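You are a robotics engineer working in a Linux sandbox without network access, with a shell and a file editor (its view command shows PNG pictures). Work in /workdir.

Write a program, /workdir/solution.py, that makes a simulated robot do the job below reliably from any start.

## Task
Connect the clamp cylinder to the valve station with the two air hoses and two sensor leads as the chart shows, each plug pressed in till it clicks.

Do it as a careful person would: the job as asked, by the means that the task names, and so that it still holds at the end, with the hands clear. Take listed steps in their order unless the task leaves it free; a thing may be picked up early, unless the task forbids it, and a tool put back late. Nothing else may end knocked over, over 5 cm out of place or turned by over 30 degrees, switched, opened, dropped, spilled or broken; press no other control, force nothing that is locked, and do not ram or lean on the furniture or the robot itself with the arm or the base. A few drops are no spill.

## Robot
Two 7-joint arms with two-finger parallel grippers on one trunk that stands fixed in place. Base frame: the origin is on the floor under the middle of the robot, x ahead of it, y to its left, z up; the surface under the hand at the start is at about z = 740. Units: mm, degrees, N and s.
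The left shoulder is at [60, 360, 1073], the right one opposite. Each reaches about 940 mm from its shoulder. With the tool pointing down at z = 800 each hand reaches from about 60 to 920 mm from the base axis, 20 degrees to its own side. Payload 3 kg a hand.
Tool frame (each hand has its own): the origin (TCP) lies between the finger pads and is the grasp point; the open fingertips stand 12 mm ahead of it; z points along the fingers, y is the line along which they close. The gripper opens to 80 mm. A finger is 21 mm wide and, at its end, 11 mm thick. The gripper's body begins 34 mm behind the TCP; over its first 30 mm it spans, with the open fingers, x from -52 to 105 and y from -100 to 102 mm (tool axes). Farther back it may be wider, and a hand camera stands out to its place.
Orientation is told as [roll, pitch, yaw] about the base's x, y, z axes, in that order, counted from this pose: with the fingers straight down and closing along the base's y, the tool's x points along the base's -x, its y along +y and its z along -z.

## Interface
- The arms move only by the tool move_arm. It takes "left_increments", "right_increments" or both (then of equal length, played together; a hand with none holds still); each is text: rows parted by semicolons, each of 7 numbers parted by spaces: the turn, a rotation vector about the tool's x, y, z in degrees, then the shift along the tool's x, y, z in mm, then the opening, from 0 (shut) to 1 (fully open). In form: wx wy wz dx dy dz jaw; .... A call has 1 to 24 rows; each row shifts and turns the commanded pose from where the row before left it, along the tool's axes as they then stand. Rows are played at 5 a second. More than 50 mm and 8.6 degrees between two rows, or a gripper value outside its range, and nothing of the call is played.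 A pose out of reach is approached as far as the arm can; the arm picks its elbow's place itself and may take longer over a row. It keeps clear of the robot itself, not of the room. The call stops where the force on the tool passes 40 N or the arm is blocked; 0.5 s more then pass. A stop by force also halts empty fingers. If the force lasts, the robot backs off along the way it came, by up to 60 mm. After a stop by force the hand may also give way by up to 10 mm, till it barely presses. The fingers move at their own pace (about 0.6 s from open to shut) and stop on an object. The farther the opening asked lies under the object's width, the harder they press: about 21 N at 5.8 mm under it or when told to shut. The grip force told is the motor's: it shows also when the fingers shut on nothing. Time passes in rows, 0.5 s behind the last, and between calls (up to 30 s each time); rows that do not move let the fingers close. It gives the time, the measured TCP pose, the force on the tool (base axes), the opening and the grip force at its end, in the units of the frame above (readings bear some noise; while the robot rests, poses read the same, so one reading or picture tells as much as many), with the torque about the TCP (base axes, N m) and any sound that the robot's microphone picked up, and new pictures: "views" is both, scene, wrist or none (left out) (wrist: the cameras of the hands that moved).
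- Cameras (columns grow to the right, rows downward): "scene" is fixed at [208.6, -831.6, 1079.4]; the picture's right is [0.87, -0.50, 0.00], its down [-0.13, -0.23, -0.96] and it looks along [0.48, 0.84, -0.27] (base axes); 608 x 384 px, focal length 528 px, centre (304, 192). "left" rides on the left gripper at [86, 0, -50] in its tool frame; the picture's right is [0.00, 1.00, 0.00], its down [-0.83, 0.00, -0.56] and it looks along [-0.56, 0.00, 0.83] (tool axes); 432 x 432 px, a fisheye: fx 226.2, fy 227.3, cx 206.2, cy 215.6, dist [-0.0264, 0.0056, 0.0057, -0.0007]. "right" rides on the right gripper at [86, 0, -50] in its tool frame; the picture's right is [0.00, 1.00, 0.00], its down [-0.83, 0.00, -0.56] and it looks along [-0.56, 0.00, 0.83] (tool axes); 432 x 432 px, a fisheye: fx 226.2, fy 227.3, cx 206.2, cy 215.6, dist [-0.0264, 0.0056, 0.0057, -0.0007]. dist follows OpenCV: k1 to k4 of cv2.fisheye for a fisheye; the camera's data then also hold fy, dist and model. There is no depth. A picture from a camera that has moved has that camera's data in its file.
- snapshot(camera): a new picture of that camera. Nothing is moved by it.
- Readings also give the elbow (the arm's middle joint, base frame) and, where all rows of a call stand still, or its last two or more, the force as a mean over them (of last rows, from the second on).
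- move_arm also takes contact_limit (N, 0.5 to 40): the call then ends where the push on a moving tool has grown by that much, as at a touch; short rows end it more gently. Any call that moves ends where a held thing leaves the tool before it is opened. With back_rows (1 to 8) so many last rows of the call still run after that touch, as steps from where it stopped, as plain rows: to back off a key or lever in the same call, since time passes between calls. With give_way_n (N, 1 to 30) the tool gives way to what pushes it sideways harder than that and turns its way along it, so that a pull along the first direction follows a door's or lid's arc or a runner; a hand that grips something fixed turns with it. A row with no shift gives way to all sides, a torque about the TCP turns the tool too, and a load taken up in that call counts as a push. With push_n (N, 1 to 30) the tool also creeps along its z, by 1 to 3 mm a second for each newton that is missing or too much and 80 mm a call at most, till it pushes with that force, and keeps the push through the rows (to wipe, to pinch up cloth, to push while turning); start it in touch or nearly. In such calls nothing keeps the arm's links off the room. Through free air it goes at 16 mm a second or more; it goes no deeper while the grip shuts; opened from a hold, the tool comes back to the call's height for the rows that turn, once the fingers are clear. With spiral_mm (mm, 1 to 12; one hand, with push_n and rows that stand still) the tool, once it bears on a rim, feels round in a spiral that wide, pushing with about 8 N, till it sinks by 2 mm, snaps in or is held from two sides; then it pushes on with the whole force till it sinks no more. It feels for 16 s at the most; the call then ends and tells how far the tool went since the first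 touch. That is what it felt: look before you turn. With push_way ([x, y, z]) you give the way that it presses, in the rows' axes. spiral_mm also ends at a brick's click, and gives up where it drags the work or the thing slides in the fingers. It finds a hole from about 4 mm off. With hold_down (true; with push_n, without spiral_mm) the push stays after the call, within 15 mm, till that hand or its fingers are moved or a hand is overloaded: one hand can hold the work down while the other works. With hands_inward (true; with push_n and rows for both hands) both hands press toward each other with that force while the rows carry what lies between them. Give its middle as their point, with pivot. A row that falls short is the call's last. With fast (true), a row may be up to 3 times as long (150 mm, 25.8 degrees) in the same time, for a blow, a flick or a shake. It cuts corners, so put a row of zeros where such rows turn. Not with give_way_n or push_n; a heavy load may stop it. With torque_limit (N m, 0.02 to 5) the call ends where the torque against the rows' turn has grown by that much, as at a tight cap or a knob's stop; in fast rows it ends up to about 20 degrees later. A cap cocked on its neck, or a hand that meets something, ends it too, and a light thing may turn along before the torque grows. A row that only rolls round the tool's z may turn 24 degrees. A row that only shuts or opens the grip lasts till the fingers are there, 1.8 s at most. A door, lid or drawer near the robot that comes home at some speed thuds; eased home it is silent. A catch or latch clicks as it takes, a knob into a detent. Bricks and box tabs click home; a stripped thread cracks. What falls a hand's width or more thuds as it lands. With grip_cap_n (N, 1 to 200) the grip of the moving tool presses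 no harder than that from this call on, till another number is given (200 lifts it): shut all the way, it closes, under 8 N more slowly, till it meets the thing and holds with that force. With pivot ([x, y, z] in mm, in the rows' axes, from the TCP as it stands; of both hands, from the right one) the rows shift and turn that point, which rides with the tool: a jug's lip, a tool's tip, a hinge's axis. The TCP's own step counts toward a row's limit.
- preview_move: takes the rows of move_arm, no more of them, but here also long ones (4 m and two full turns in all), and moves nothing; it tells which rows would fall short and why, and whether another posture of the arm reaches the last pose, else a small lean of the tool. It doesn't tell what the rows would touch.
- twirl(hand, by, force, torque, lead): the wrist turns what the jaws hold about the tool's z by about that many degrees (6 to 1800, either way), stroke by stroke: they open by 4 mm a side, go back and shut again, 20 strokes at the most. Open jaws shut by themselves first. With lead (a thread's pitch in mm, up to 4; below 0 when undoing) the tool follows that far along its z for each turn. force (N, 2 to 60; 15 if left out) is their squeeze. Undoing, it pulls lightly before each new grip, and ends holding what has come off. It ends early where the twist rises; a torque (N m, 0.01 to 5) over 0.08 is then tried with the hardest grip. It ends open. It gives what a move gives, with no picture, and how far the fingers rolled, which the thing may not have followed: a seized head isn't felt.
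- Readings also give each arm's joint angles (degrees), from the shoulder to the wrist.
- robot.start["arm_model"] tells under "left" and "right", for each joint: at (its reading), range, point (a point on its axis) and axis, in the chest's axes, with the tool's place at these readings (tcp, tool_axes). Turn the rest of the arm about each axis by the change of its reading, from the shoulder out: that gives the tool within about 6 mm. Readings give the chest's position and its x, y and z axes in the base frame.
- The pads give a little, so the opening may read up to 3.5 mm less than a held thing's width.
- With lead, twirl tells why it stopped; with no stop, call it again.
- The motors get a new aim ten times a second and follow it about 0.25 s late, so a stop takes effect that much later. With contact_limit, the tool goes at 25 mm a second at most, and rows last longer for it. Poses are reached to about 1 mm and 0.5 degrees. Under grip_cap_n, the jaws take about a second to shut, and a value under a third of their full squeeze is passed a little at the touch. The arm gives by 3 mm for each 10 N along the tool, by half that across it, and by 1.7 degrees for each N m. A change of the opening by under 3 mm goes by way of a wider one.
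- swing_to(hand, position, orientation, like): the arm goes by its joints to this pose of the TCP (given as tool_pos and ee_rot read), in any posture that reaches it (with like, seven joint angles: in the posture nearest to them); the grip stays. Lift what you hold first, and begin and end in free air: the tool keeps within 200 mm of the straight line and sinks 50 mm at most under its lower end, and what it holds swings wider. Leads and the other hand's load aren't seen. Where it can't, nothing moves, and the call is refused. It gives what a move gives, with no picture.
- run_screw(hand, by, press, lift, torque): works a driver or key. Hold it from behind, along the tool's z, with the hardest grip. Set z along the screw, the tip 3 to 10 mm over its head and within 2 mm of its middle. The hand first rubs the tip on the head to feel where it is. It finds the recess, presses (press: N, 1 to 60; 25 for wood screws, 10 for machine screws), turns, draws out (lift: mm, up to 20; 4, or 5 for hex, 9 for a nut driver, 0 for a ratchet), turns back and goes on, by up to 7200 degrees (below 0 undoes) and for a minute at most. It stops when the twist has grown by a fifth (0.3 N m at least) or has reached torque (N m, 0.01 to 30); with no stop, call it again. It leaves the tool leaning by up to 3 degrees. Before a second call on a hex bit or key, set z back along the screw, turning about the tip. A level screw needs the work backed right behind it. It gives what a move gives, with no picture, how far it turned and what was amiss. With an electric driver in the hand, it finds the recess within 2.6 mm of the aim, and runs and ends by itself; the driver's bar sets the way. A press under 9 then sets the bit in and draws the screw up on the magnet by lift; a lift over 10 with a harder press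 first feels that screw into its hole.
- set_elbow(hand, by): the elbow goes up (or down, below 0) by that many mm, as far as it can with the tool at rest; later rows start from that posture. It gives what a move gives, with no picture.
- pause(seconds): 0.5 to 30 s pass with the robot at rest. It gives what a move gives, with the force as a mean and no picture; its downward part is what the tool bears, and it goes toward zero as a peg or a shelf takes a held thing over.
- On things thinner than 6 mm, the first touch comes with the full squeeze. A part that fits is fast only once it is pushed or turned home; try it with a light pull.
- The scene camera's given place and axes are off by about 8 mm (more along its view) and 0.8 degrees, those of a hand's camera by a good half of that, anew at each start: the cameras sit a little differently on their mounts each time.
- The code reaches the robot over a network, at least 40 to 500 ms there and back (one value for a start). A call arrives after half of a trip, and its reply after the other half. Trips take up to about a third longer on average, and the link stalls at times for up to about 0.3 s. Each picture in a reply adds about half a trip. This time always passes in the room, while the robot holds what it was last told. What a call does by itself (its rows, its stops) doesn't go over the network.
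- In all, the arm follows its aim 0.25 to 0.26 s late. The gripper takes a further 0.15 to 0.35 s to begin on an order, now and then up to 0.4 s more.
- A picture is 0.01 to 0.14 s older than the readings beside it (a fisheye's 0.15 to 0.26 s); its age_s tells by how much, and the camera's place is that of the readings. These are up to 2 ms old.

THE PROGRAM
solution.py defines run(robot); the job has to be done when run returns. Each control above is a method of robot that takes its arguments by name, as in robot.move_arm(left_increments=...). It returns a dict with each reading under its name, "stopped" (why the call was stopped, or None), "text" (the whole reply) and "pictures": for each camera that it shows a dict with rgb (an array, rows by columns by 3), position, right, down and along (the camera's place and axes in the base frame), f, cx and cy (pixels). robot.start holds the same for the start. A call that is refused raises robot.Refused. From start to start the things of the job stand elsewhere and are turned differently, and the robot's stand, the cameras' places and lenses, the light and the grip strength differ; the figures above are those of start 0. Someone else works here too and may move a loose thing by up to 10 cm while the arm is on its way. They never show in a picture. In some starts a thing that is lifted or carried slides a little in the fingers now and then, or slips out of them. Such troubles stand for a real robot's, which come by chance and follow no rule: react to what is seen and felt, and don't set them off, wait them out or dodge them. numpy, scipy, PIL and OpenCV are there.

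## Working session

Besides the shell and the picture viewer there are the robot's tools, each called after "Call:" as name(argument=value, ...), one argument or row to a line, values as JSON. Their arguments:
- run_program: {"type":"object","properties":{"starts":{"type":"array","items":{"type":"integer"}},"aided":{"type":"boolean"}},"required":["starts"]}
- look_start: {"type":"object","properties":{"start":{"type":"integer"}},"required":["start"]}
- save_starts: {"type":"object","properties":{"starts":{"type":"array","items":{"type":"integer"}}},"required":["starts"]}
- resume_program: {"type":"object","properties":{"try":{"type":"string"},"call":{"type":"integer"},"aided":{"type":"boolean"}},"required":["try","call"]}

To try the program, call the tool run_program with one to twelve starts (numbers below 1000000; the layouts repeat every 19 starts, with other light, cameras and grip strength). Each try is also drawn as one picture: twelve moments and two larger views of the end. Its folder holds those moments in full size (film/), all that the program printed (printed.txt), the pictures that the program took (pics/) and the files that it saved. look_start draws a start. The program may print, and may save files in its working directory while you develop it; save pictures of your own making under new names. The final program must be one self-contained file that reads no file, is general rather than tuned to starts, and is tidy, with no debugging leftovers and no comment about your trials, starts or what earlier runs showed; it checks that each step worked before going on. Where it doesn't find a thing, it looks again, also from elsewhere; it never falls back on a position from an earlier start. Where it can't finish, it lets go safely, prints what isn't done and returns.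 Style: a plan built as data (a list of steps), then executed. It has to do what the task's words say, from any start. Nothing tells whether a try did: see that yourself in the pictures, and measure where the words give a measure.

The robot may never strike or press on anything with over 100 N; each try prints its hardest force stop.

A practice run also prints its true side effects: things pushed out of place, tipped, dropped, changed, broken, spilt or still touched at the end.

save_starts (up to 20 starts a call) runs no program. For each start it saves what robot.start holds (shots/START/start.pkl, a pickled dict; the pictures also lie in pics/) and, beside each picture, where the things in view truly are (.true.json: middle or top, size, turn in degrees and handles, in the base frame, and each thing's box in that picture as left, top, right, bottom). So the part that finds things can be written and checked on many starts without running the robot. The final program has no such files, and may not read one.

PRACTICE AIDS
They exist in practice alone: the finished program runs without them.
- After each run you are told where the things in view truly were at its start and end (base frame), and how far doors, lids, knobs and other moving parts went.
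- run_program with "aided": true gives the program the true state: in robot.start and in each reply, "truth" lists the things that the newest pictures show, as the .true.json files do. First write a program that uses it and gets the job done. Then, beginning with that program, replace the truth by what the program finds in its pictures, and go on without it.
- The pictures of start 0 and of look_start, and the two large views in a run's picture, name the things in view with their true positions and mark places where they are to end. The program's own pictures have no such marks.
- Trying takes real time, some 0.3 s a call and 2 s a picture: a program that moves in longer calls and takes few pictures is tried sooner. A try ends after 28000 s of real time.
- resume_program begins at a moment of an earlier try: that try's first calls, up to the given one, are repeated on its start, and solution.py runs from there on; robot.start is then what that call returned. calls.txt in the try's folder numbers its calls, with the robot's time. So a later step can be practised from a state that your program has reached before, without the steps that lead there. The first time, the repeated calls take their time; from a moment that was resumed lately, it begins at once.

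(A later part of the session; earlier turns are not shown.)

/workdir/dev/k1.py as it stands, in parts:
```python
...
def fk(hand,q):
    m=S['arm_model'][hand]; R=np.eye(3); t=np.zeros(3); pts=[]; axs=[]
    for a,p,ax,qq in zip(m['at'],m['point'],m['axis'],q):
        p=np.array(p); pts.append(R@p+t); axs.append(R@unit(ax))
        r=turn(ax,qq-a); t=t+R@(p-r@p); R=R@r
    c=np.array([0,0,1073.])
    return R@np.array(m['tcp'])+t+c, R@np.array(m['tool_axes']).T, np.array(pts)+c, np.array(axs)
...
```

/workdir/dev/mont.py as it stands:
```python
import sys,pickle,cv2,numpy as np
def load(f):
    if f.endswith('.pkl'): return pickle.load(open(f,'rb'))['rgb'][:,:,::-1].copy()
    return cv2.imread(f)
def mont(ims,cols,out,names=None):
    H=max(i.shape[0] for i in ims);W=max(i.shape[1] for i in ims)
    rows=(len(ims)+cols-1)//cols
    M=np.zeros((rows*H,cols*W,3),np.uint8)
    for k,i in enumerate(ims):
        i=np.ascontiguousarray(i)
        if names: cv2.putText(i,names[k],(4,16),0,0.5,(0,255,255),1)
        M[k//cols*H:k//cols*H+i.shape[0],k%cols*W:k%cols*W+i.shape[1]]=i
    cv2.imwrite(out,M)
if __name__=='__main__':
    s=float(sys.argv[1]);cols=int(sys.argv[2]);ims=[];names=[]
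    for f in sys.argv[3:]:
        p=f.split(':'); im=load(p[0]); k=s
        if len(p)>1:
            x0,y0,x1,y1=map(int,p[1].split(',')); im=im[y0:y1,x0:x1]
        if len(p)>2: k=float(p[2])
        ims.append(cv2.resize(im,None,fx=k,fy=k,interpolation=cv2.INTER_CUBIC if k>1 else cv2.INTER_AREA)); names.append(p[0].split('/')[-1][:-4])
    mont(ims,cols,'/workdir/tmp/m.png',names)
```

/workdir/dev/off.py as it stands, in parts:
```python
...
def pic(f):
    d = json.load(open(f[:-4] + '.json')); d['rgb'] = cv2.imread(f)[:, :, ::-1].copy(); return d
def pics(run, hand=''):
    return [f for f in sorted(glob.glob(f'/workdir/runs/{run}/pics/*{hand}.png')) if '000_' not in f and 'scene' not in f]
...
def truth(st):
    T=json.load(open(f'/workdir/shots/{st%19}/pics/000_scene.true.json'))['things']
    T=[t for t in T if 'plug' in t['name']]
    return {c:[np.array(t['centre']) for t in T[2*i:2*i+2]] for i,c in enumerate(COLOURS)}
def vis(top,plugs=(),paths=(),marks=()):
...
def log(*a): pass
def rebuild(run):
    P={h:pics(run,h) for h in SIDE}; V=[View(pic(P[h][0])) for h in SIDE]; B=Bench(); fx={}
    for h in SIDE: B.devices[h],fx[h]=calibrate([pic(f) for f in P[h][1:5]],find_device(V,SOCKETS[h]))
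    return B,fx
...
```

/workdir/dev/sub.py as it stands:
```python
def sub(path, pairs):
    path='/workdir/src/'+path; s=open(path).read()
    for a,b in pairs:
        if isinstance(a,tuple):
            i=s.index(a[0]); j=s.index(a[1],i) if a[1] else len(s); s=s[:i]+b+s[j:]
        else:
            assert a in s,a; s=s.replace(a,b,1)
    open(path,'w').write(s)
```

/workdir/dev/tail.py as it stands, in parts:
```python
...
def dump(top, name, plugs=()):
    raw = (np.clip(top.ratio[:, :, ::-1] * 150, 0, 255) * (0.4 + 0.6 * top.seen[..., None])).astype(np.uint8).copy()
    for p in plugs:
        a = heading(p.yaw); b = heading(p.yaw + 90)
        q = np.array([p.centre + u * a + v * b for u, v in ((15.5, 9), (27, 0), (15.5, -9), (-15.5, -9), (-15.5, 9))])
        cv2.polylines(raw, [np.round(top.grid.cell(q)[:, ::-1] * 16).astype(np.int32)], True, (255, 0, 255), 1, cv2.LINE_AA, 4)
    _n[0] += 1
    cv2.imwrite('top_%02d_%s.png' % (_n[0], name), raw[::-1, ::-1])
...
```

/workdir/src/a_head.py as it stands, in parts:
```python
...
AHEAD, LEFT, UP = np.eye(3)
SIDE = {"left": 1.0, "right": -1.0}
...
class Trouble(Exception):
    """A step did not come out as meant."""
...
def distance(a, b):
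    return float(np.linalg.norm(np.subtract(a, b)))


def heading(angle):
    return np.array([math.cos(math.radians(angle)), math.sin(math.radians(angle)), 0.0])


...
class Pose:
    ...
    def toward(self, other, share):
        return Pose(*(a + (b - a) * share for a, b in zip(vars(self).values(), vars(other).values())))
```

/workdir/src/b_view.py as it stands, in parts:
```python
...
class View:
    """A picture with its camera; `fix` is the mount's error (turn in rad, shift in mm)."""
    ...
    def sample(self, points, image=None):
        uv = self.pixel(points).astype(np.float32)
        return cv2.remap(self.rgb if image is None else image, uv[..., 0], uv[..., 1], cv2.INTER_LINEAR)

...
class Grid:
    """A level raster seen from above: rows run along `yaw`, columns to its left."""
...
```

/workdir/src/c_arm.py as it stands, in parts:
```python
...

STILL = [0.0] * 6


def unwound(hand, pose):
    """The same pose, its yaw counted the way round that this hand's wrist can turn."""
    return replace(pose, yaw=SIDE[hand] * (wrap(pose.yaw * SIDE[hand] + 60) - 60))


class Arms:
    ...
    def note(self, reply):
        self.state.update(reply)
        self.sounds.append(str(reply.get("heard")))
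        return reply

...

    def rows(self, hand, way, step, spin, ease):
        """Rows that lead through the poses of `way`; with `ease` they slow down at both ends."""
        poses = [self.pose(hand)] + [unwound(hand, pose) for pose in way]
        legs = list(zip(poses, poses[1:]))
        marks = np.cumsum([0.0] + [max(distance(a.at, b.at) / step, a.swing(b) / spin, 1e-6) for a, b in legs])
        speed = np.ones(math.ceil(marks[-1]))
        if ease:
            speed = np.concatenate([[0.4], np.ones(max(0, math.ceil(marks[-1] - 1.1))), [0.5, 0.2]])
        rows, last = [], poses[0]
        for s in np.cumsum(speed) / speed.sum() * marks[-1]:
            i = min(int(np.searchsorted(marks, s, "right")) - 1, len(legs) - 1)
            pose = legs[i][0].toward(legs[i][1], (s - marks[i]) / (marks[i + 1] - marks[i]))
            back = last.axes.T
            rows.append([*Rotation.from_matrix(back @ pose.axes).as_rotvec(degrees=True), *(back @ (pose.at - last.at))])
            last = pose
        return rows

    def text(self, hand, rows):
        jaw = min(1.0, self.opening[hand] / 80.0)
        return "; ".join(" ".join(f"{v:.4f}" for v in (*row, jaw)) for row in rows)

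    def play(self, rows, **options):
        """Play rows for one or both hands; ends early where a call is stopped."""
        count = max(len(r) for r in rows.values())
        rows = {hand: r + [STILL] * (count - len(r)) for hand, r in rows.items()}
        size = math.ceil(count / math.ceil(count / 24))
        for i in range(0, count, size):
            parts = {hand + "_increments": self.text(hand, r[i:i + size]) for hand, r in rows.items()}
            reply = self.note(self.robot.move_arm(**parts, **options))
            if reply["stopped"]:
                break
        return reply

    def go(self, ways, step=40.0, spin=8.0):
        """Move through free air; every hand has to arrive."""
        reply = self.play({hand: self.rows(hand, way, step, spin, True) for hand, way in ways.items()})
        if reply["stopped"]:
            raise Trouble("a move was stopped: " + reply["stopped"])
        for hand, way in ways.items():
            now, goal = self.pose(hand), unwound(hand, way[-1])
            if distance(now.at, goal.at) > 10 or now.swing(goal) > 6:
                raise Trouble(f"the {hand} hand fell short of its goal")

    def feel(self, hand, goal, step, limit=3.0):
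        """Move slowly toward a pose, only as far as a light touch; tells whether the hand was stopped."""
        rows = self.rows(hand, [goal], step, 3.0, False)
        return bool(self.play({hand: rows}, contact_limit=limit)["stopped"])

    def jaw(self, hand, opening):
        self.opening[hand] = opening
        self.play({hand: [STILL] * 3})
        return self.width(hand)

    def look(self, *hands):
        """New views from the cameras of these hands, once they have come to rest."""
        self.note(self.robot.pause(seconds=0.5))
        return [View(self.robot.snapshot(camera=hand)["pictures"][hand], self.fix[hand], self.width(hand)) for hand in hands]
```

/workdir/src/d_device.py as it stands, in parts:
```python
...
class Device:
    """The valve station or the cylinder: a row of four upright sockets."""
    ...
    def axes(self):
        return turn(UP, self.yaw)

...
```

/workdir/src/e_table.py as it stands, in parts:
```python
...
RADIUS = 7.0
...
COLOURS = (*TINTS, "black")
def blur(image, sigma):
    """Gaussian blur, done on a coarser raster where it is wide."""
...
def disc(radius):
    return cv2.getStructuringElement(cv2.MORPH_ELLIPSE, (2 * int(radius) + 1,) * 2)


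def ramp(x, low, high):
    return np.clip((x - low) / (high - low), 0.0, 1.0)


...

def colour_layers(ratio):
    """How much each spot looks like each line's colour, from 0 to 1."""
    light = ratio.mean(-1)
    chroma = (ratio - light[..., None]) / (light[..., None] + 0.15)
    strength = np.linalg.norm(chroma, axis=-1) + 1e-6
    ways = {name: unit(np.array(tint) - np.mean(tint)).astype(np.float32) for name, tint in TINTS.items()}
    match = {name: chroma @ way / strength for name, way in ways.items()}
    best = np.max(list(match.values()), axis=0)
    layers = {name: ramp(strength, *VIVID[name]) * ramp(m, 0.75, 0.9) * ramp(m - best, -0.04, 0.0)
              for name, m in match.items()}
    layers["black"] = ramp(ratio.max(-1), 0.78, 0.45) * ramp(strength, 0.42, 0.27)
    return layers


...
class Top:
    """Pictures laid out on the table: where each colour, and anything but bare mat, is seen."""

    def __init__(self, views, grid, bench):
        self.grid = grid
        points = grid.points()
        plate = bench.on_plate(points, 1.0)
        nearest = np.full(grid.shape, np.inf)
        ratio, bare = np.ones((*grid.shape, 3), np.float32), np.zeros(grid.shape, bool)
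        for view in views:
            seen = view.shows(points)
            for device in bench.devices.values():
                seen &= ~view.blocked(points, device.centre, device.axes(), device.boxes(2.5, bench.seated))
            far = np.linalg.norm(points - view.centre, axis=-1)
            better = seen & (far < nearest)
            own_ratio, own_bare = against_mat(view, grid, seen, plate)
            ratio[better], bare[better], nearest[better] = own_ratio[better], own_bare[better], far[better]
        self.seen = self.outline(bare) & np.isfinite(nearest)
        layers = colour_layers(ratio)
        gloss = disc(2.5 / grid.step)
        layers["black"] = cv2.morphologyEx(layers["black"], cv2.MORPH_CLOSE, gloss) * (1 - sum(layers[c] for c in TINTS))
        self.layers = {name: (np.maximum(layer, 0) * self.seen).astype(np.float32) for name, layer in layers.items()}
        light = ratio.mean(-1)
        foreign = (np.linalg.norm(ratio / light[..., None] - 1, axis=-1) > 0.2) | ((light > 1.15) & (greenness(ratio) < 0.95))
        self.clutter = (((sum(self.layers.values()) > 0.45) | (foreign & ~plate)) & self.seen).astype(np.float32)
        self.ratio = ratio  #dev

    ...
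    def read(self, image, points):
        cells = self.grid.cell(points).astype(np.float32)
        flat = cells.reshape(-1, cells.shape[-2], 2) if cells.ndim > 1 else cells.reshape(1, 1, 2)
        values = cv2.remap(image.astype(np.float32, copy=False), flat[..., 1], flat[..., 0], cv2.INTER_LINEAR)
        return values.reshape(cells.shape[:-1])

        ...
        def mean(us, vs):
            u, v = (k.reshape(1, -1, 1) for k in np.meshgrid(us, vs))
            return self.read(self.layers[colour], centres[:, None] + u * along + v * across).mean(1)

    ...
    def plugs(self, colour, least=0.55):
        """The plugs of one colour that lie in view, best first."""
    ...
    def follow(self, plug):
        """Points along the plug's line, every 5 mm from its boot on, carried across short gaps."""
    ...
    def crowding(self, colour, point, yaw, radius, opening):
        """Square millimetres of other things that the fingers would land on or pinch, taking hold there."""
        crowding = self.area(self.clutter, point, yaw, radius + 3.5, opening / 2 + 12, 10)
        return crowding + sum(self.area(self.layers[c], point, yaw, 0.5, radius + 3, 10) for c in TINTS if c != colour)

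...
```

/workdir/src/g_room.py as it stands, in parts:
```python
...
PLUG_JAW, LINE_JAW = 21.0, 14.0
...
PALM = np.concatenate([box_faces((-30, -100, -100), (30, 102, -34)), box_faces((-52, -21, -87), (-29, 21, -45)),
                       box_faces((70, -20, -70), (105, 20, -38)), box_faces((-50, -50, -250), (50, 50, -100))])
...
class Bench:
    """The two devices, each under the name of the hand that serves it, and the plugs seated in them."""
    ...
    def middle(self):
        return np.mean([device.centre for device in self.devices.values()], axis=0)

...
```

View /workdir/tmp/m.png

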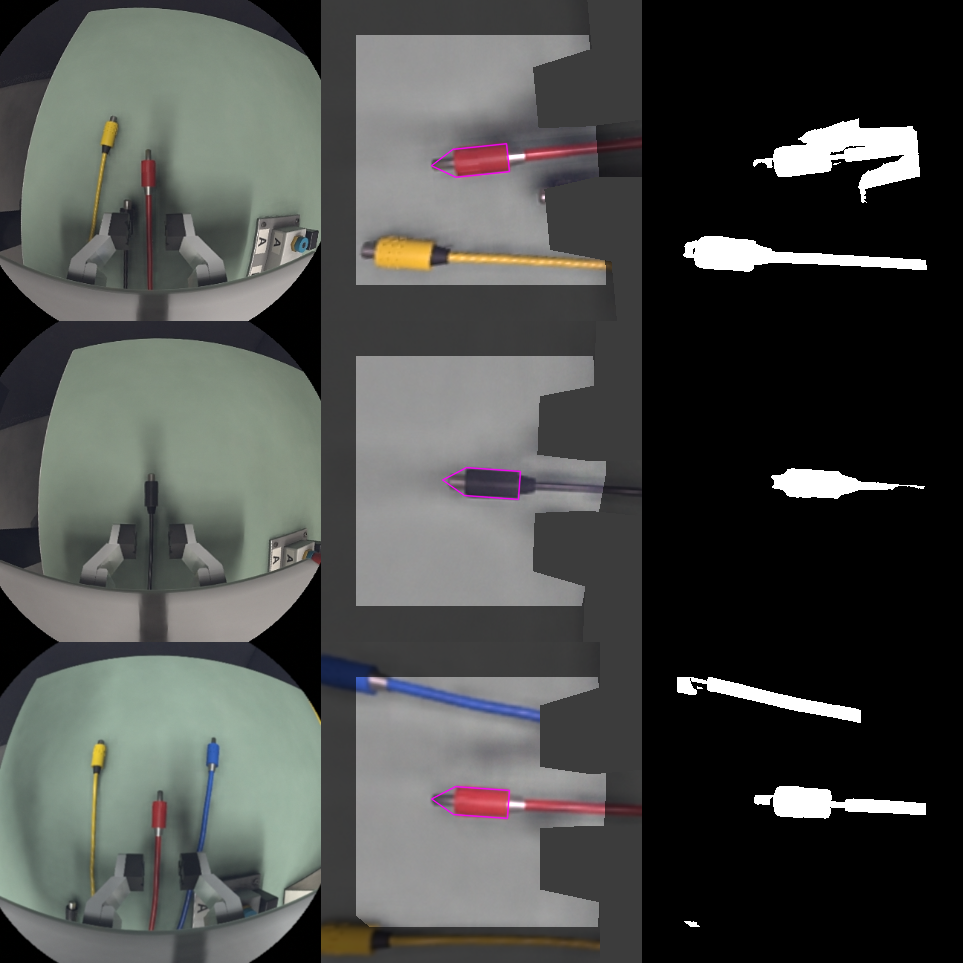

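```bash
cd /workdir/dev && cat > t11.py <<'EOF'
from off import *
import pickle
# cache all close looks (tilted hover) of run 009
out=[]
for st in range(20,32):
    run=f'009_start{st}'
    try: B,fx=rebuild(run)
    except Exception as e: print(st,e); continue
    L=open(f'/workdir/runs/{run}/log.txt').read().split('\n')
    col=None; ev={'left':[],'right':[]}
    for l in L:
        m=re.match(r'===== connect (\w+)',l)
        if m: col=m[1]
        m=re.match(r'close (\w+) \(array\(\[\s*(-?[\d.]+)\s*,\s*(-?[\d.]+)',l)
        if m: ev[m[1]].append((col,float(m[2]),float(m[3])))
    for h in SIDE:
        fs=[f for f in pics(run,h)[5:] if 805<View(pic(f)).tcp[2]<826 and View(pic(f)).tool[0,2]<0.65]
        k=0
        for c,x,y in ev[h]:
            while k<len(fs):
                v=View(pic(fs[k])); k+=1
                if distance(v.tcp[:2],(x,y))<62: out.append((st,h,c,x,y,fs[k-1],fx[h],[(d.names,d.centre,d.yaw) for d in B.devices.values()])); break
pickle.dump(out,open('../tmp/close.pkl','wb')); print(len(out))
EOF
python3 t11.py; cat > t12.py <<'EOF'
from off import *
ims=[]; rows=[]
for st,h,c,x,y,f,fx,D in pickle.load(open('../tmp/close.pkl','rb')):
    B=Bench(); B.devices={hh:Device(*d) for hh,d in zip(SIDE,D)}
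    v=View(pic(f),fx,21.); top=Top([v],Grid((x,y,747),(80,80),0.5),B); pl=sorted(top.plugs(c),key=lambda p:distance(p.centre[:2],(x,y)))
    if not pl: print('none',st,f); continue
    p=pl[0]; cr=top.crowding(c,p.centre,p.yaw,RADIUS,PLUG_JAW); rows.append((c,p.score,cr))
    if (cr>8 and v.tool[2,2]>-0.8) or p.score<0.72:
        print(st,h,c,os.path.basename(f),round(p.score,2),cr,p.centre[:2]-(x,y),round(p.yaw))
        cl=cv2.cvtColor((top.layers['black'][::-1,::-1]*255).astype(np.uint8),cv2.COLOR_GRAY2BGR)
        ims.append(np.hstack([vis(top,pl)[60:260,60:260],cl[60:260,60:260]]))
for c in COLOURS: print(c,np.percentile([r[1]*100 for r in rows if r[0]==c],[0,10,50,100]))
while len(ims)%3: ims.append(0*ims[0])
cv2.imwrite('../tmp/m.png',np.vstack([np.hstack(ims[i:i+3]) for i in range(0,min(len(ims),15),3)]))
EOF
python3 t12.py
```

```text
31 cannot unpack non-iterable NoneType object
142
none 20 /workdir/runs/009_start20/pics/239_left.png
24 right black 269_right.png 0.77 120.85066986083984 [ 1.6 -7.5] -98
25 left blue 154_left.png 1.12 11.1015625 [ 0.  -0.2] 93
26 left red 199_left.png 1.04 41.54296875 [0. 0.] 96
26 left red 226_left.png 1.08 39.28515625 [0. 0.] 92
30 left black 294_left.png 0.65 56.32664856966585 [-0.1  0.9] 88
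red [ 80.3  90.4 103.5 109.4]
blue [ 92.9  99.5 110.6 113.4]
yellow [ 95.4 106.2 109.8 112.1]
black [ 64.8  82.1  95.5 103.7]
```

View /workdir/tmp/m.png

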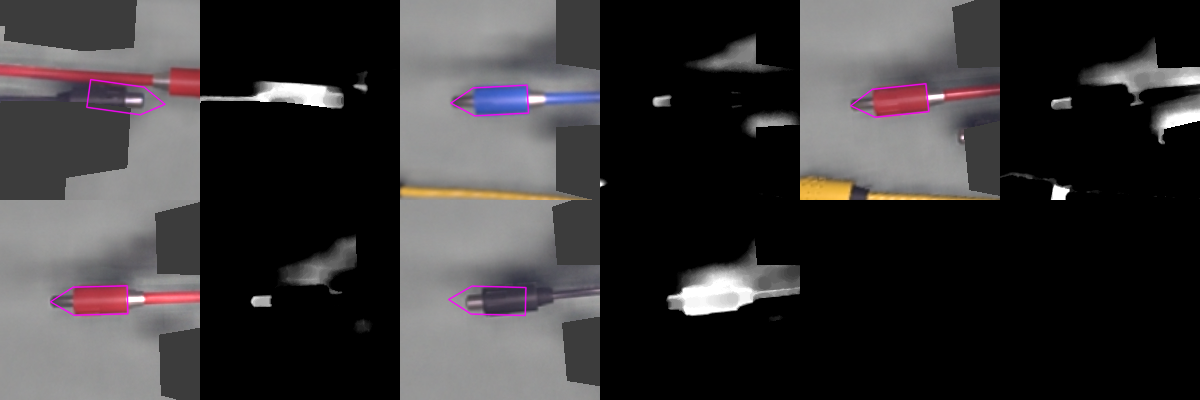

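```bash
cd /workdir/dev && cat > t13.py <<'EOF'
from off import *
err=[]
for st in range(20,31):
    run=f'009_start{st}'; fn=f'../tmp/bench{st}.pkl'
    if not os.path.exists(fn):
        B,fx=rebuild(run); pickle.dump(([(d.names,d.centre,d.yaw) for d in B.devices.values()],fx),open(fn,'wb'))
    D,fx=pickle.load(open(fn,'rb')); B=Bench(); B.devices={hh:Device(*d) for hh,d in zip(SIDE,D)}
    V=[View(pic(pics(run,'left')[5]),fx['left']),View(pic(pics(run,'right')[6]),fx['right'])]
    near,far=290.,B.row+110
    top=Top(V,Grid(((near+far)/2,B.middle[1]+60,747),((far-near)/2,560),1.0),B); T=truth(st)
    pl=top.plugs('black')
    print(st,[(round(p.score,2),round(min(distance(p.centre,t) for t in T['black'])),len(top.follow(p))) for p in pl])
EOF
python3 t13.py
python3 - <<'EOF'
from sub import sub
sub('e_table.py',[
(('    layers["black"] = ramp(ratio.max','    return layers'),'''    layers["black"] = ramp(ratio.max(-1) / shade, 0.8, 0.48) * ramp(strength, 0.42, 0.27)
'''),
('''def colour_layers(ratio):
    """How much each spot looks like each line's colour, from 0 to 1."""''','''def colour_layers(ratio, shade):
    """How much each spot looks like each line's colour, from 0 to 1; `shade` is the brightness around it."""'''),
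('''        layers = colour_layers(ratio)
''','''        shade = cv2.morphologyEx(np.clip(ratio.max(-1), 0.3, 1.0) * np.isfinite(nearest), cv2.MORPH_CLOSE, disc(11 / grid.step))
        layers = colour_layers(ratio, np.maximum(shade, 0.55))
'''),
])
EOF
python3 t13.py; python3 t12.py
```

```text
20 [(0.93, 1, 84), (0.86, 2, 85)]
21 [(0.89, 1, 85), (0.82, 0, 84)]
22 [(0.84, 1, 83), (0.83, 0, 83)]
23 [(0.87, 1, 84), (0.85, 1, 84)]
24 [(0.84, 0, 83), (0.83, 1, 83)]
25 [(0.91, 0, 83), (0.82, 1, 84)]
26 [(0.82, 1, 83), (0.68, 0, 84)]
27 [(0.92, 2, 83), (0.82, 2, 83)]
28 [(0.88, 2, 98), (0.83, 1, 83)]
29 [(0.96, 0, 84), (0.9, 1, 84)]
30 [(0.83, 2, 84), (0.83, 0, 83)]
20 [(0.93, 1, 84), (0.9, 2, 85)]
21 [(0.9, 1, 85), (0.82, 0, 85)]
22 [(0.88, 0, 84), (0.85, 1, 83)]
23 [(0.89, 1, 99), (0.87, 1, 84)]
24 [(0.86, 0, 83), (0.85, 1, 84)]
25 [(0.91, 0, 84), (0.84, 1, 84)]
26 [(0.76, 1, 83), (0.61, 1, 84)]
27 [(0.92, 2, 83), (0.85, 2, 83)]
28 [(0.9, 2, 98), (0.83, 1, 83)]
29 [(0.97, 0, 84), (0.91, 1, 84)]
30 [(0.84, 2, 84), (0.76, 1, 83)]
20 left red 157_left.png 1.08 25.4599609375 [0. 0.] 98
none 20 /workdir/runs/009_start20/pics/239_left.png
none 24 /workdir/runs/009_start24/pics/269_right.png
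25 left red 077_left.png 0.94 8.8935546875 [0. 0.] 106
26 left red 199_left.png 1.04 37.5947265625 [0. 0.] 96
27 left yellow 386_left.png 1.09 12.96484375 [ 0.  -0.1] 86
none 30 /workdir/runs/009_start30/pics/294_left.png
red [ 80.3  90.4 103.5 109.4]
blue [ 92.9  99.5 110.6 113.4]
yellow [ 95.4 106.2 109.8 112.1]
black [ 82.8  88.   95.4 103. ]
```

View /workdir/tmp/m.png

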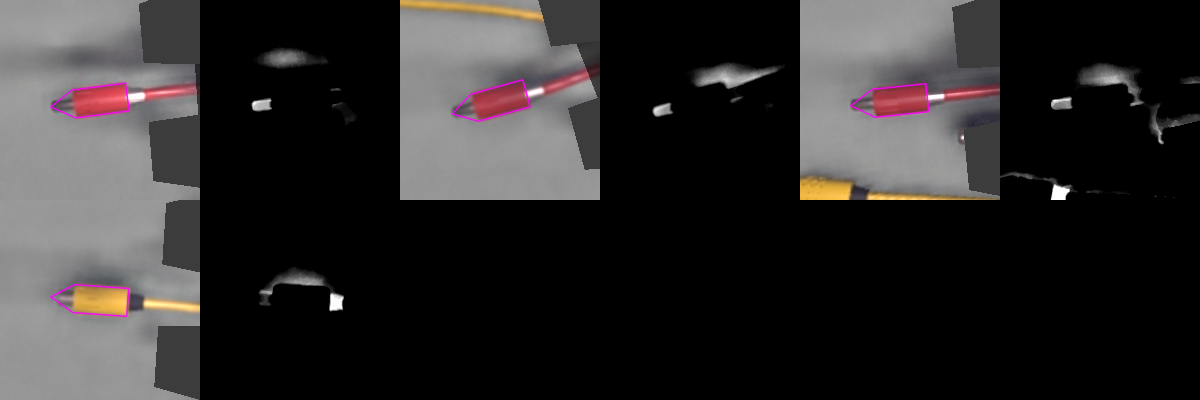

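```bash
cd /workdir/dev && python3 - <<'EOF'
from sub import sub
sub('e_table.py',[
(('    layers["black"] = ramp(ratio.max','    return layers'),'''    layers["black"] = ramp(ratio.max(-1), 0.78, 0.45) * ramp(strength, 0.42, 0.27)
'''),
('''def colour_layers(ratio, shade):
    """How much each spot looks like each line's colour, from 0 to 1; `shade` is the brightness around it."""''','''def colour_layers(ratio):
    """How much each spot looks like each line's colour, from 0 to 1."""'''),
(('        shade = cv2.morph','        gloss = '),'''        layers = colour_layers(ratio)
'''),
])
EOF
cat > t14.py <<'EOF'
from off import *
np.set_printoptions(precision=2)
for st,h,c,x,y,f,fx,D in pickle.load(open('../tmp/close.pkl','rb')):
    if c!='black': continue
    B=Bench(); B.devices={hh:Device(*d) for hh,d in zip(SIDE,D)}
    v=View(pic(f),fx,21.); top=Top([v],Grid((x,y,747),(80,80),0.5),B); pl=sorted(top.plugs(c),key=lambda p:distance(p.centre[:2],(x,y)))
    if not pl: continue
    p=pl[0]; vv=np.arange(-16,17,2.); P=p.centre+np.arange(-8,9.)[None,:,None]*heading(p.yaw)+vv[:,None,None]*heading(p.yaw+90)
    print(st,h[0],(top.read(top.ratio.max(-1),P).mean(1)*100).round().astype(int), round(top.read(top.ratio.max(-1),p.centre-np.arange(28,40.)[None,:,None]*heading(p.yaw)+np.arange(-4,5.)[:,None,None]*heading(p.yaw+90)).mean(1).min(),2))
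EOF
python3 t14.py
```

```text
20 l [103 102 100  99 102  45  46  61  78  58  55  51  86  91  89  85  83] 0.63
20 l [101  98  96  95  96  43  44  54  78  59  50  46  85  99 103 103  97] 0.64
20 l [102  99  96  95  93  43  44  58  75  55  48  43  88  98 104 107 105] 0.63
20 l [102  99  97  96  84  40  45  59  71  49  45  43  93  98 103 105 105] 0.57
20 r [100  99  96  93  86  40  46  60  73  50  41  42  98  96  97  98 100] 0.5
22 l [102  99  95  93  86  44  40  45  58  52  49  46  80  86  87  91  95] 0.69
22 l [102 100  98  97  83  40  43  58  72  51  46  49  93  90  87  84  84] 0.79
22 r [101  99  96  94  91  45  42  50  72  56  45  43  74  85  88  92  96] 0.48
22 r [101 100  98  97  86  41  43  58  74  53  44  46  84  86  89  91  94] 0.55
23 l [ 98  95  92  93  85  40  39  42  50  41  39  41  92  93  96 100 102] 0.56
23 r [ 97  96  95  95  88  37  41  52  68  46  41  42  91  96  96  98 100] 0.42
24 l [ 98  94  91  90  81  42  41  42  48  41  39  40  86  90  95  99 102] 0.5
24 r [100 100 100 100 100 100  50  71  67  49  47  60  93 107  88  87  92] 0.74
25 l [101 100  98  96  88  42  42  51  64  45  41  45  78  84  91  95  99] 0.55
25 r [ 97  94  89  86  84  38  43  57  73  51  42  38  93  92  95  98 101] 0.53
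26 l [ 94  88  80  76  74  40  40  45  67  49  44  40  96  97 101 103 104] 0.49
26 r [100  99  98  99  86  44  43  56  63  45  39  49  84  90  94  96  98] 0.54
27 l [104 100  96  92  82  45  45  53  64  48  42  44  82  85  90  95 100] 0.55
27 r [ 98  97  95  95  93  43  40  46  67  50  39  36  80  93  94  98 101] 0.46
27 r [100  96  91  85  82  44  39  50  77  71  52  39  85  96  97  99 100] 0.52
28 l [99 98 95 95 88 42 43 52 63 47 42 43 70 78 82 88 93] 0.62
28 r [95 92 88 86 78 43 45 56 75 54 44 46 91 95 95 98 99] 0.58
30 l [ 94  91  90  89  84  43  44  44  52  46  45  43  97  96  98  99 101] 0.52
30 l [ 72  66  61  59  57  44  46  47  60  53  44  49  92  97  99 100 101] 0.68
30 l [ 93  93  90  89  86  45  47  45  65  58  46  41  94  96  99 101 103] 0.38
30 l [ 93  93  90  85  82  43  45  44  53  46  44  43  96  98  99 101 101] 0.65
30 r [100  97  96  94  81  43  45  52  75  57  46  45  84  86  89  93  97] 0.48
```

```bash
cd /workdir/dev && python3 - <<'EOF'
from sub import sub
sub('e_table.py',[
('ramp(ratio.max(-1), 0.78, 0.45)','ramp(ratio.max(-1), dim, 0.45)'),
('''def colour_layers(ratio):
    """How much each spot looks like each line's colour, from 0 to 1."""''','''def colour_layers(ratio, dim):
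    """How much each spot looks like each line's colour, from 0 to 1; black begins at the brightness `dim`."""'''),
('colour_layers(ratio)\n','colour_layers(ratio, dim)\n'),
('def __init__(self, views, grid, bench):','def __init__(self, views, grid, bench, dim=0.78):'),
])
EOF
sed -i 's/(80,80),0.5),B)/(80,80),0.5),B,0.64)/; s/p.score<0.72/p.score<0.8/' t12.py; python3 t12.py
```

```text
20 left black 213_left.png 0.63 5.1875 [ 0.  -0.2] 80
none 20 /workdir/runs/009_start20/pics/239_left.png
20 left black 255_left.png 0.69 0.0 [-2.9  2.4] 78
22 left black 380_left.png 0.79 0.0 [0.1 0. ] 76
24 right black 269_right.png 0.71 110.272385164164 [ 4.  -4.2] -90
30 left black 294_left.png 0.59 37.583613857626915 [ 3.4 -2.2] 123
red [ 80.3  90.4 103.5 109.4]
blue [ 92.9  99.5 110.6 113.4]
yellow [ 95.4 106.2 109.8 112.1]
black [ 59.4  70.2  96.6 110.2]
```

View /workdir/tmp/m.png

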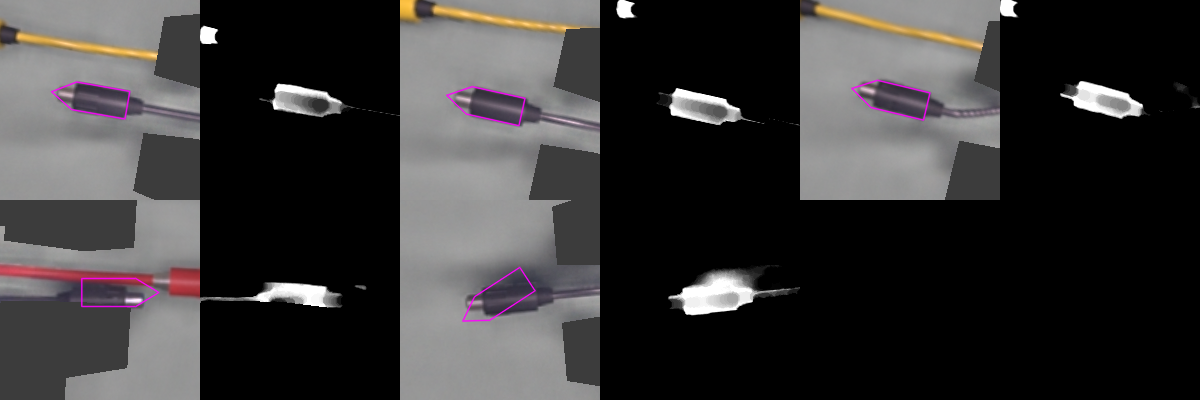

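```bash
cd /workdir/dev && python3 - <<'EOF'
from sub import sub
sub('e_table.py',[
('ramp(ratio.max(-1), dim, 0.45)','dark'),
('''def colour_layers(ratio, dim):
    """How much each spot looks like each line's colour, from 0 to 1; black begins at the brightness `dim`."""''','''def darkness(ratio, seen, step, shaded):
    """How dark each spot is, from 0 to 1; where the hand's shadow falls, against the shade around it."""
    light = ratio.max(-1)
    if not shaded:
        return ramp(light, 0.78, 0.45)
    light = cv2.morphologyEx(light, cv2.MORPH_OPEN, disc(3.5 / step))
    mat = cv2.erode((seen & (light > 0.52) & (ratio.min(-1) > 0.75 * light)).astype(np.float32), disc(2.5 / step))
    shade = (blur(light * mat, 4 / step) + 1e-3) / (blur(mat, 4 / step) + 1e-3)
    return ramp(light / shade, 0.85, 0.6)


def colour_layers(ratio, dark):
    """How much each spot looks like each line's colour, from 0 to 1."""'''),
('colour_layers(ratio, dim)\n','colour_layers(ratio, darkness(ratio, np.isfinite(nearest), grid.step, shaded))\n'),
('def __init__(self, views, grid, bench, dim=0.78):','def __init__(self, views, grid, bench, shaded=False):'),
])
EOF
sed -i 's/B,0.64)/B,True)/; s/p.score<0.8:/p.score<0.9 and c=="black":/' t12.py; python3 t12.py
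```

```text
20 left black 213_left.png 0.7 13.9501953125 [1.5 7.3] 86
none 20 /workdir/runs/009_start20/pics/239_left.png
20 left black 255_left.png 0.88 0.0 [-3.2  1.2] 76
22 left black 380_left.png 0.87 0.0 [ 0.6 -0.6] 74
24 right black 269_right.png 0.77 111.31334264576435 [4.1 0.5] -90
27 left black 288_left.png 1.05 8.5625 [ 0.1 -0.2] 76
30 left black 294_left.png 0.81 19.60306216776371 [ 0.  -4.5] 96
red [ 80.3  90.4 103.5 109.4]
blue [ 92.9  99.5 110.6 113.4]
yellow [ 95.4 106.2 109.8 112.1]
black [ 69.6  84.6  97.8 108.3]
```

View /workdir/tmp/m.png

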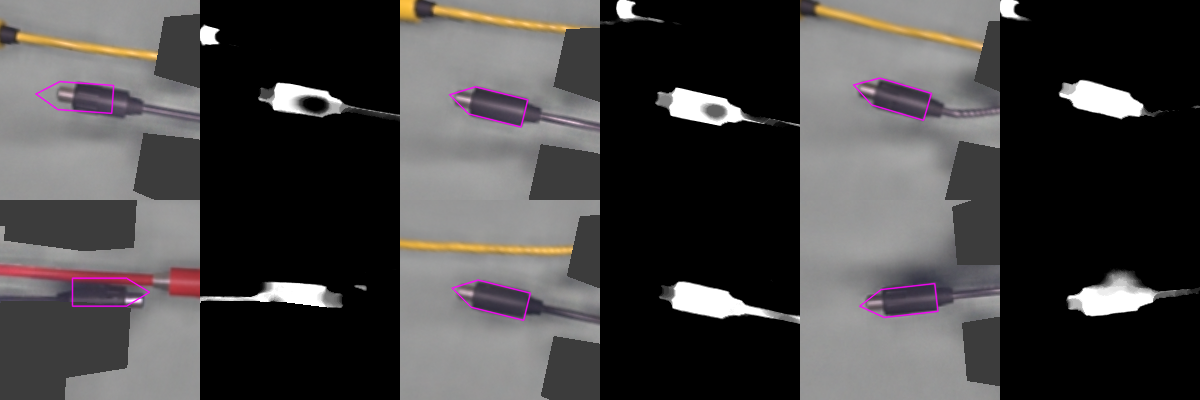

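```bash
cd /workdir/dev && sed -i 's/disc(3.5 \/ step))/disc(6.0 \/ step))/' ../src/e_table.py; python3 t12.py; cat > t15.py <<'EOF'
from off import *
d=[]
for st,h,c,x,y,f,fx,D in pickle.load(open('../tmp/close.pkl','rb')):
    B=Bench(); B.devices={hh:Device(*d_) for hh,d_ in zip(SIDE,D)}
    v=View(pic(f),fx,21.); top=Top([v],Grid((x,y,747),(80,80),0.5),B,True); pl=sorted(top.plugs(c),key=lambda p:distance(p.centre[:2],(x,y)))
    if pl:
        p=pl[0]; cr=top.crowding(c,p.centre,p.yaw,RADIUS,PLUG_JAW)
        if c=='black': print(st,round(p.score,2),round((p.centre-(x,y,747))@heading(p.yaw),1),round(cr),end=' | ')
        else: d.append(cr)
print(np.sort(d)[-10:])
EOF
python3 t15.py
```

```text
20 left black 213_left.png 0.9 14.1123046875 [0.5 0. ] 78
none 20 /workdir/runs/009_start20/pics/239_left.png
22 left black 380_left.png 0.83 0.0 [ 0.6 -0.6] 74
24 right black 269_right.png 0.78 110.83297048509121 [4.1 0.2] -90
28 left black 263_left.png 0.9 0.0 [0.  0.3] 88
30 left black 294_left.png 0.77 11.773820478469133 [-0.5  2.2] 90
30 left black 304_left.png 0.81 1.295419454574585 [-0.5  3.9] 93
30 left black 320_left.png 0.9 0.9048713445663452 [ 0.1 -0.2] 82
red [ 80.3  90.4 103.5 109.4]
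blue [ 92.9  99.5 110.6 113.4]
yellow [ 95.4 106.2 109.8 112.1]
black [ 76.9  82.3  93.9 107.5]
20 0.9 0.1 14 | 20 0.93 0.3 0 | 20 0.94 0.2 0 | 20 0.92 -2.4 0 | 20 0.98 -0.1 0 | 22 0.94 0.0 0 | 22 0.83 -0.3 0 | 22 0.98 -0.1 0 | 22 1.01 -0.5 0 | 23 0.95 -0.7 0 | 23 0.96 -0.5 0 | 24 1.07 0.0 0 | 24 0.78 -0.2 111 | 25 0.93 -0.1 0 | 25 0.91 -0.3 0 | 26 1.01 -0.5 0 | 26 1.08 0.0 0 | 27 1.05 0.2 8 | 27 0.92 -0.6 0 | 27 1.05 -0.1 0 | 28 0.9 0.3 0 | 28 1.04 0.0 0 | 30 1.03 -0.2 0 | 30 0.77 2.2 12 | 30 0.81 4.0 1 | 30 0.9 -0.2 1 | 30 1.01 -0.1 0 | [  0.    0.    0.    0.    0.    0.    0.    0.   42.2 105.2]
```

```bash
cd /workdir/dev && python3 - <<'EOF'
from sub import sub
sub('e_table.py',[
(('def darkness(','    light = ratio.mean(-1)\n    chroma'),'''def colour_layers(ratio):
    """How much each spot looks like each line's colour, from 0 to 1."""
'''),
('layers["black"] = dark *','layers["black"] = ramp(ratio.max(-1), 0.78, 0.45) *'),
('colour_layers(ratio, darkness(ratio, np.isfinite(nearest), grid.step, shaded))','colour_layers(ratio)'),
('def __init__(self, views, grid, bench, shaded=False):','def __init__(self, views, grid, bench):'),
])
sub('c_arm.py',[
('STILL = [0.0] * 6\n','STILL = [0.0] * 6\nAT_EASE = [10, 0, 0, 120, 0, 60, 10]\n'),
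(('    def rows(self','    def text('),'''    def legs(self, hand, way, step, spin):
        """The legs from where a hand is through the poses of `way`, and how many rows lead up to each."""
        poses = [self.pose(hand)] + [unwound(hand, pose) for pose in way]
        legs = list(zip(poses, poses[1:]))
        return legs, np.cumsum([0.0] + [max(distance(a.at, b.at) / step, a.swing(b) / spin, 1e-6) for a, b in legs])

    @staticmethod
    def rows(legs, marks, speeds):
        """One row for each of the relative `speeds`, which together run along the legs."""
        rows, last = [], legs[0][0]
        for s in np.cumsum(speeds) / np.sum(speeds) * marks[-1]:
            i = min(int(np.searchsorted(marks, s, "right")) - 1, len(legs) - 1)
            pose = legs[i][0].toward(legs[i][1], (s - marks[i]) / (marks[i + 1] - marks[i]))
            back = last.axes.T
            rows.append([*Rotation.from_matrix(back @ pose.axes).as_rotvec(degrees=True), *(back @ (pose.at - last.at))])
            last = pose
        return rows

'''),
(('        count = max(len(r)','        size = '),'''        count = max(len(r) for r in rows.values())
'''),
(('    def go(self','    def jaw('),'''    def go(self, ways, step=40.0, spin=8.0):
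        """Move through free air, the hands in step with each other; every hand has to arrive."""
        legs = {hand: self.legs(hand, way, step, spin) for hand, way in ways.items()}
        length = max(marks[-1] for _, marks in legs.values())
        speeds = [0.4] + [1.0] * math.ceil(length - 1.1) + [0.5, 0.2]
        reply = self.play({hand: self.rows(*legs[hand], speeds) for hand in ways})
        if reply["stopped"]:
            raise Trouble("a move was stopped: " + reply["stopped"])
        for hand, way in ways.items():
            now, goal = self.pose(hand), unwound(hand, way[-1])
            if distance(now.at, goal.at) > 10 or now.swing(goal) > 6:
                log('SHORT', hand, now, goal, self.state[hand + '_joint angles'])  #dev
                raise Trouble(f"the {hand} hand fell short of its goal")

    def feel(self, hand, goal, step, limit=3.0):
        """Move slowly toward a pose, only as far as a light touch; tells whether the hand was stopped."""
        legs, marks = self.legs(hand, [goal], step, 3.0)
        return bool(self.play({hand: self.rows(legs, marks, [1.0] * math.ceil(marks[-1]))}, contact_limit=limit)["stopped"])

    def swing(self, hand, goal):
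        """Go by the joints, which also brings the arm back into an easy posture."""
        orientation = [goal.roll, -goal.lean, goal.yaw]
        reply = self.note(self.robot.swing_to(hand=hand, position=goal.at.tolist(), orientation=orientation, like=AT_EASE))
        if reply["stopped"]:
            raise Trouble("a move was stopped: " + reply["stopped"])

'''),
])
EOF
cat > k2.py <<'EOF'
from k1 import *
# joint-space path of the swing after an insertion
for h,q0,row,y in (('left',[97,43,-48,130,67,-10,-4],665,100),('right',[57,26,-13,139,58,-31,-14],665,100),('right',[96,38,-70,140,149,14,-105],665,100),('left',[102,45,-66,133,143,8,-87],665,100)):
    q1=np.array([10,-11,1,136,2,60,10.]) if h=='left' else np.array([15,-8,3,134,3,60,16.])
    print(h); 
    for s in np.linspace(0,1,7):
        p,R,pts,_=fk(h,q0+(q1-q0)*s); P=p+PALM@R.T; print('  ',p.round(),R[:,2].round(1),'maxx',P[:,0].max().round(),'minz',P[:,2].min().round())
EOF
python3 k2.py
```

```text
left
   [548.  31. 889.] [ 0.7  0.  -0.7] maxx 554.0 minz 842.0
   [550.  53. 853.] [ 0.5 -0.1 -0.9] maxx 575.0 minz 836.0
   [545.  70. 854.] [ 0.3 -0.1 -1. ] maxx 584.0 minz 861.0
   [540.  93. 884.] [ 0.1 -0.2 -1. ] maxx 588.0 minz 893.0
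   [535. 132. 931.] [-0.  -0.2 -1. ] maxx 588.0 minz 941.0
   [524. 192. 983.] [-0.1 -0.2 -1. ] maxx 590.0 minz 998.0
   [ 503.  269. 1032.] [-0.1 -0.  -1. ] maxx 576.0 minz 1063.0
right
   [ 550. -112.  890.] [ 0.7 -0.  -0.7] maxx 555.0 minz 842.0
   [560. -90. 895.] [ 0.6  0.1 -0.8] maxx 578.0 minz 863.0
   [561. -79. 912.] [ 0.4  0.2 -0.9] maxx 591.0 minz 897.0
   [555. -84. 936.] [ 0.3  0.3 -0.9] maxx 595.0 minz 931.0
   [ 541. -108.  963.] [ 0.1  0.3 -1. ] maxx 589.0 minz 967.0
   [ 522. -151.  992.] [-0.   0.2 -1. ] maxx 576.0 minz 1010.0
   [ 498. -211. 1023.] [-0.1  0.  -1. ] maxx 576.0 minz 1053.0
right
   [ 539. -256.  885.] [ 0.7  0.  -0.7] maxx 545.0 minz 839.0
   [ 543. -222.  850.] [ 0.5  0.2 -0.8] maxx 565.0 minz 822.0
   [ 537. -176.  846.] [ 0.3  0.4 -0.9] maxx 574.0 minz 823.0
   [ 524. -137.  873.] [ 0.1  0.5 -0.8] maxx 574.0 minz 845.0
   [ 509. -127.  920.] [-0.1  0.5 -0.9] maxx 588.0 minz 896.0
   [ 498. -152.  971.] [-0.2  0.3 -0.9] maxx 595.0 minz 964.0
   [ 498. -211. 1023.] [-0.1  0.  -1. ] maxx 576.0 minz 1053.0
left
   [544. 169. 890.] [ 0.7 -0.  -0.7] maxx 549.0 minz 843.0
   [552. 165. 850.] [ 0.5 -0.2 -0.8] maxx 574.0 minz 824.0
   [547. 145. 843.] [ 0.3 -0.4 -0.9] maxx 585.0 minz 826.0
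   [538. 130. 872.] [ 0.1 -0.5 -0.9] maxx 587.0 minz 850.0
   [527. 142. 923.] [-0.1 -0.5 -0.9] maxx 594.0 minz 903.0
   [515. 189. 978.] [-0.1 -0.3 -0.9] maxx 598.0 minz 974.0
   [ 503.  269. 1032.] [-0.1 -0.  -1. ] maxx 576.0 minz 1063.0
```

```bash
cd /workdir/dev && cat > t16.py <<'EOF'
from off import *
ims=[]
for st in (20,22,23,26,27,28):
    run=f'009_start{st}'; D,fx=pickle.load(open(f'../tmp/bench{st}.pkl','rb')); B=Bench(); B.devices={hh:Device(*d) for hh,d in zip(SIDE,D)}
    row=[]
    for k in (5,-1):
      for h in SIDE:
        v=View(pic(pics(run,h)[k+(h=='right' and k>0)]),fx[h]); d=B.devices[h]
        z,y=np.mgrid[50:-40:-0.7,105:-105:-0.7]
        row.append(v.sample(d.centre+z[...,None]*UP+y[...,None]*heading(d.yaw+90))[:,:,::-1])
    ims.append(np.hstack(row))
cv2.imwrite('../tmp/m.png',np.vstack(ims))
EOF
python3 t16.py
```

```text
(no output)
```

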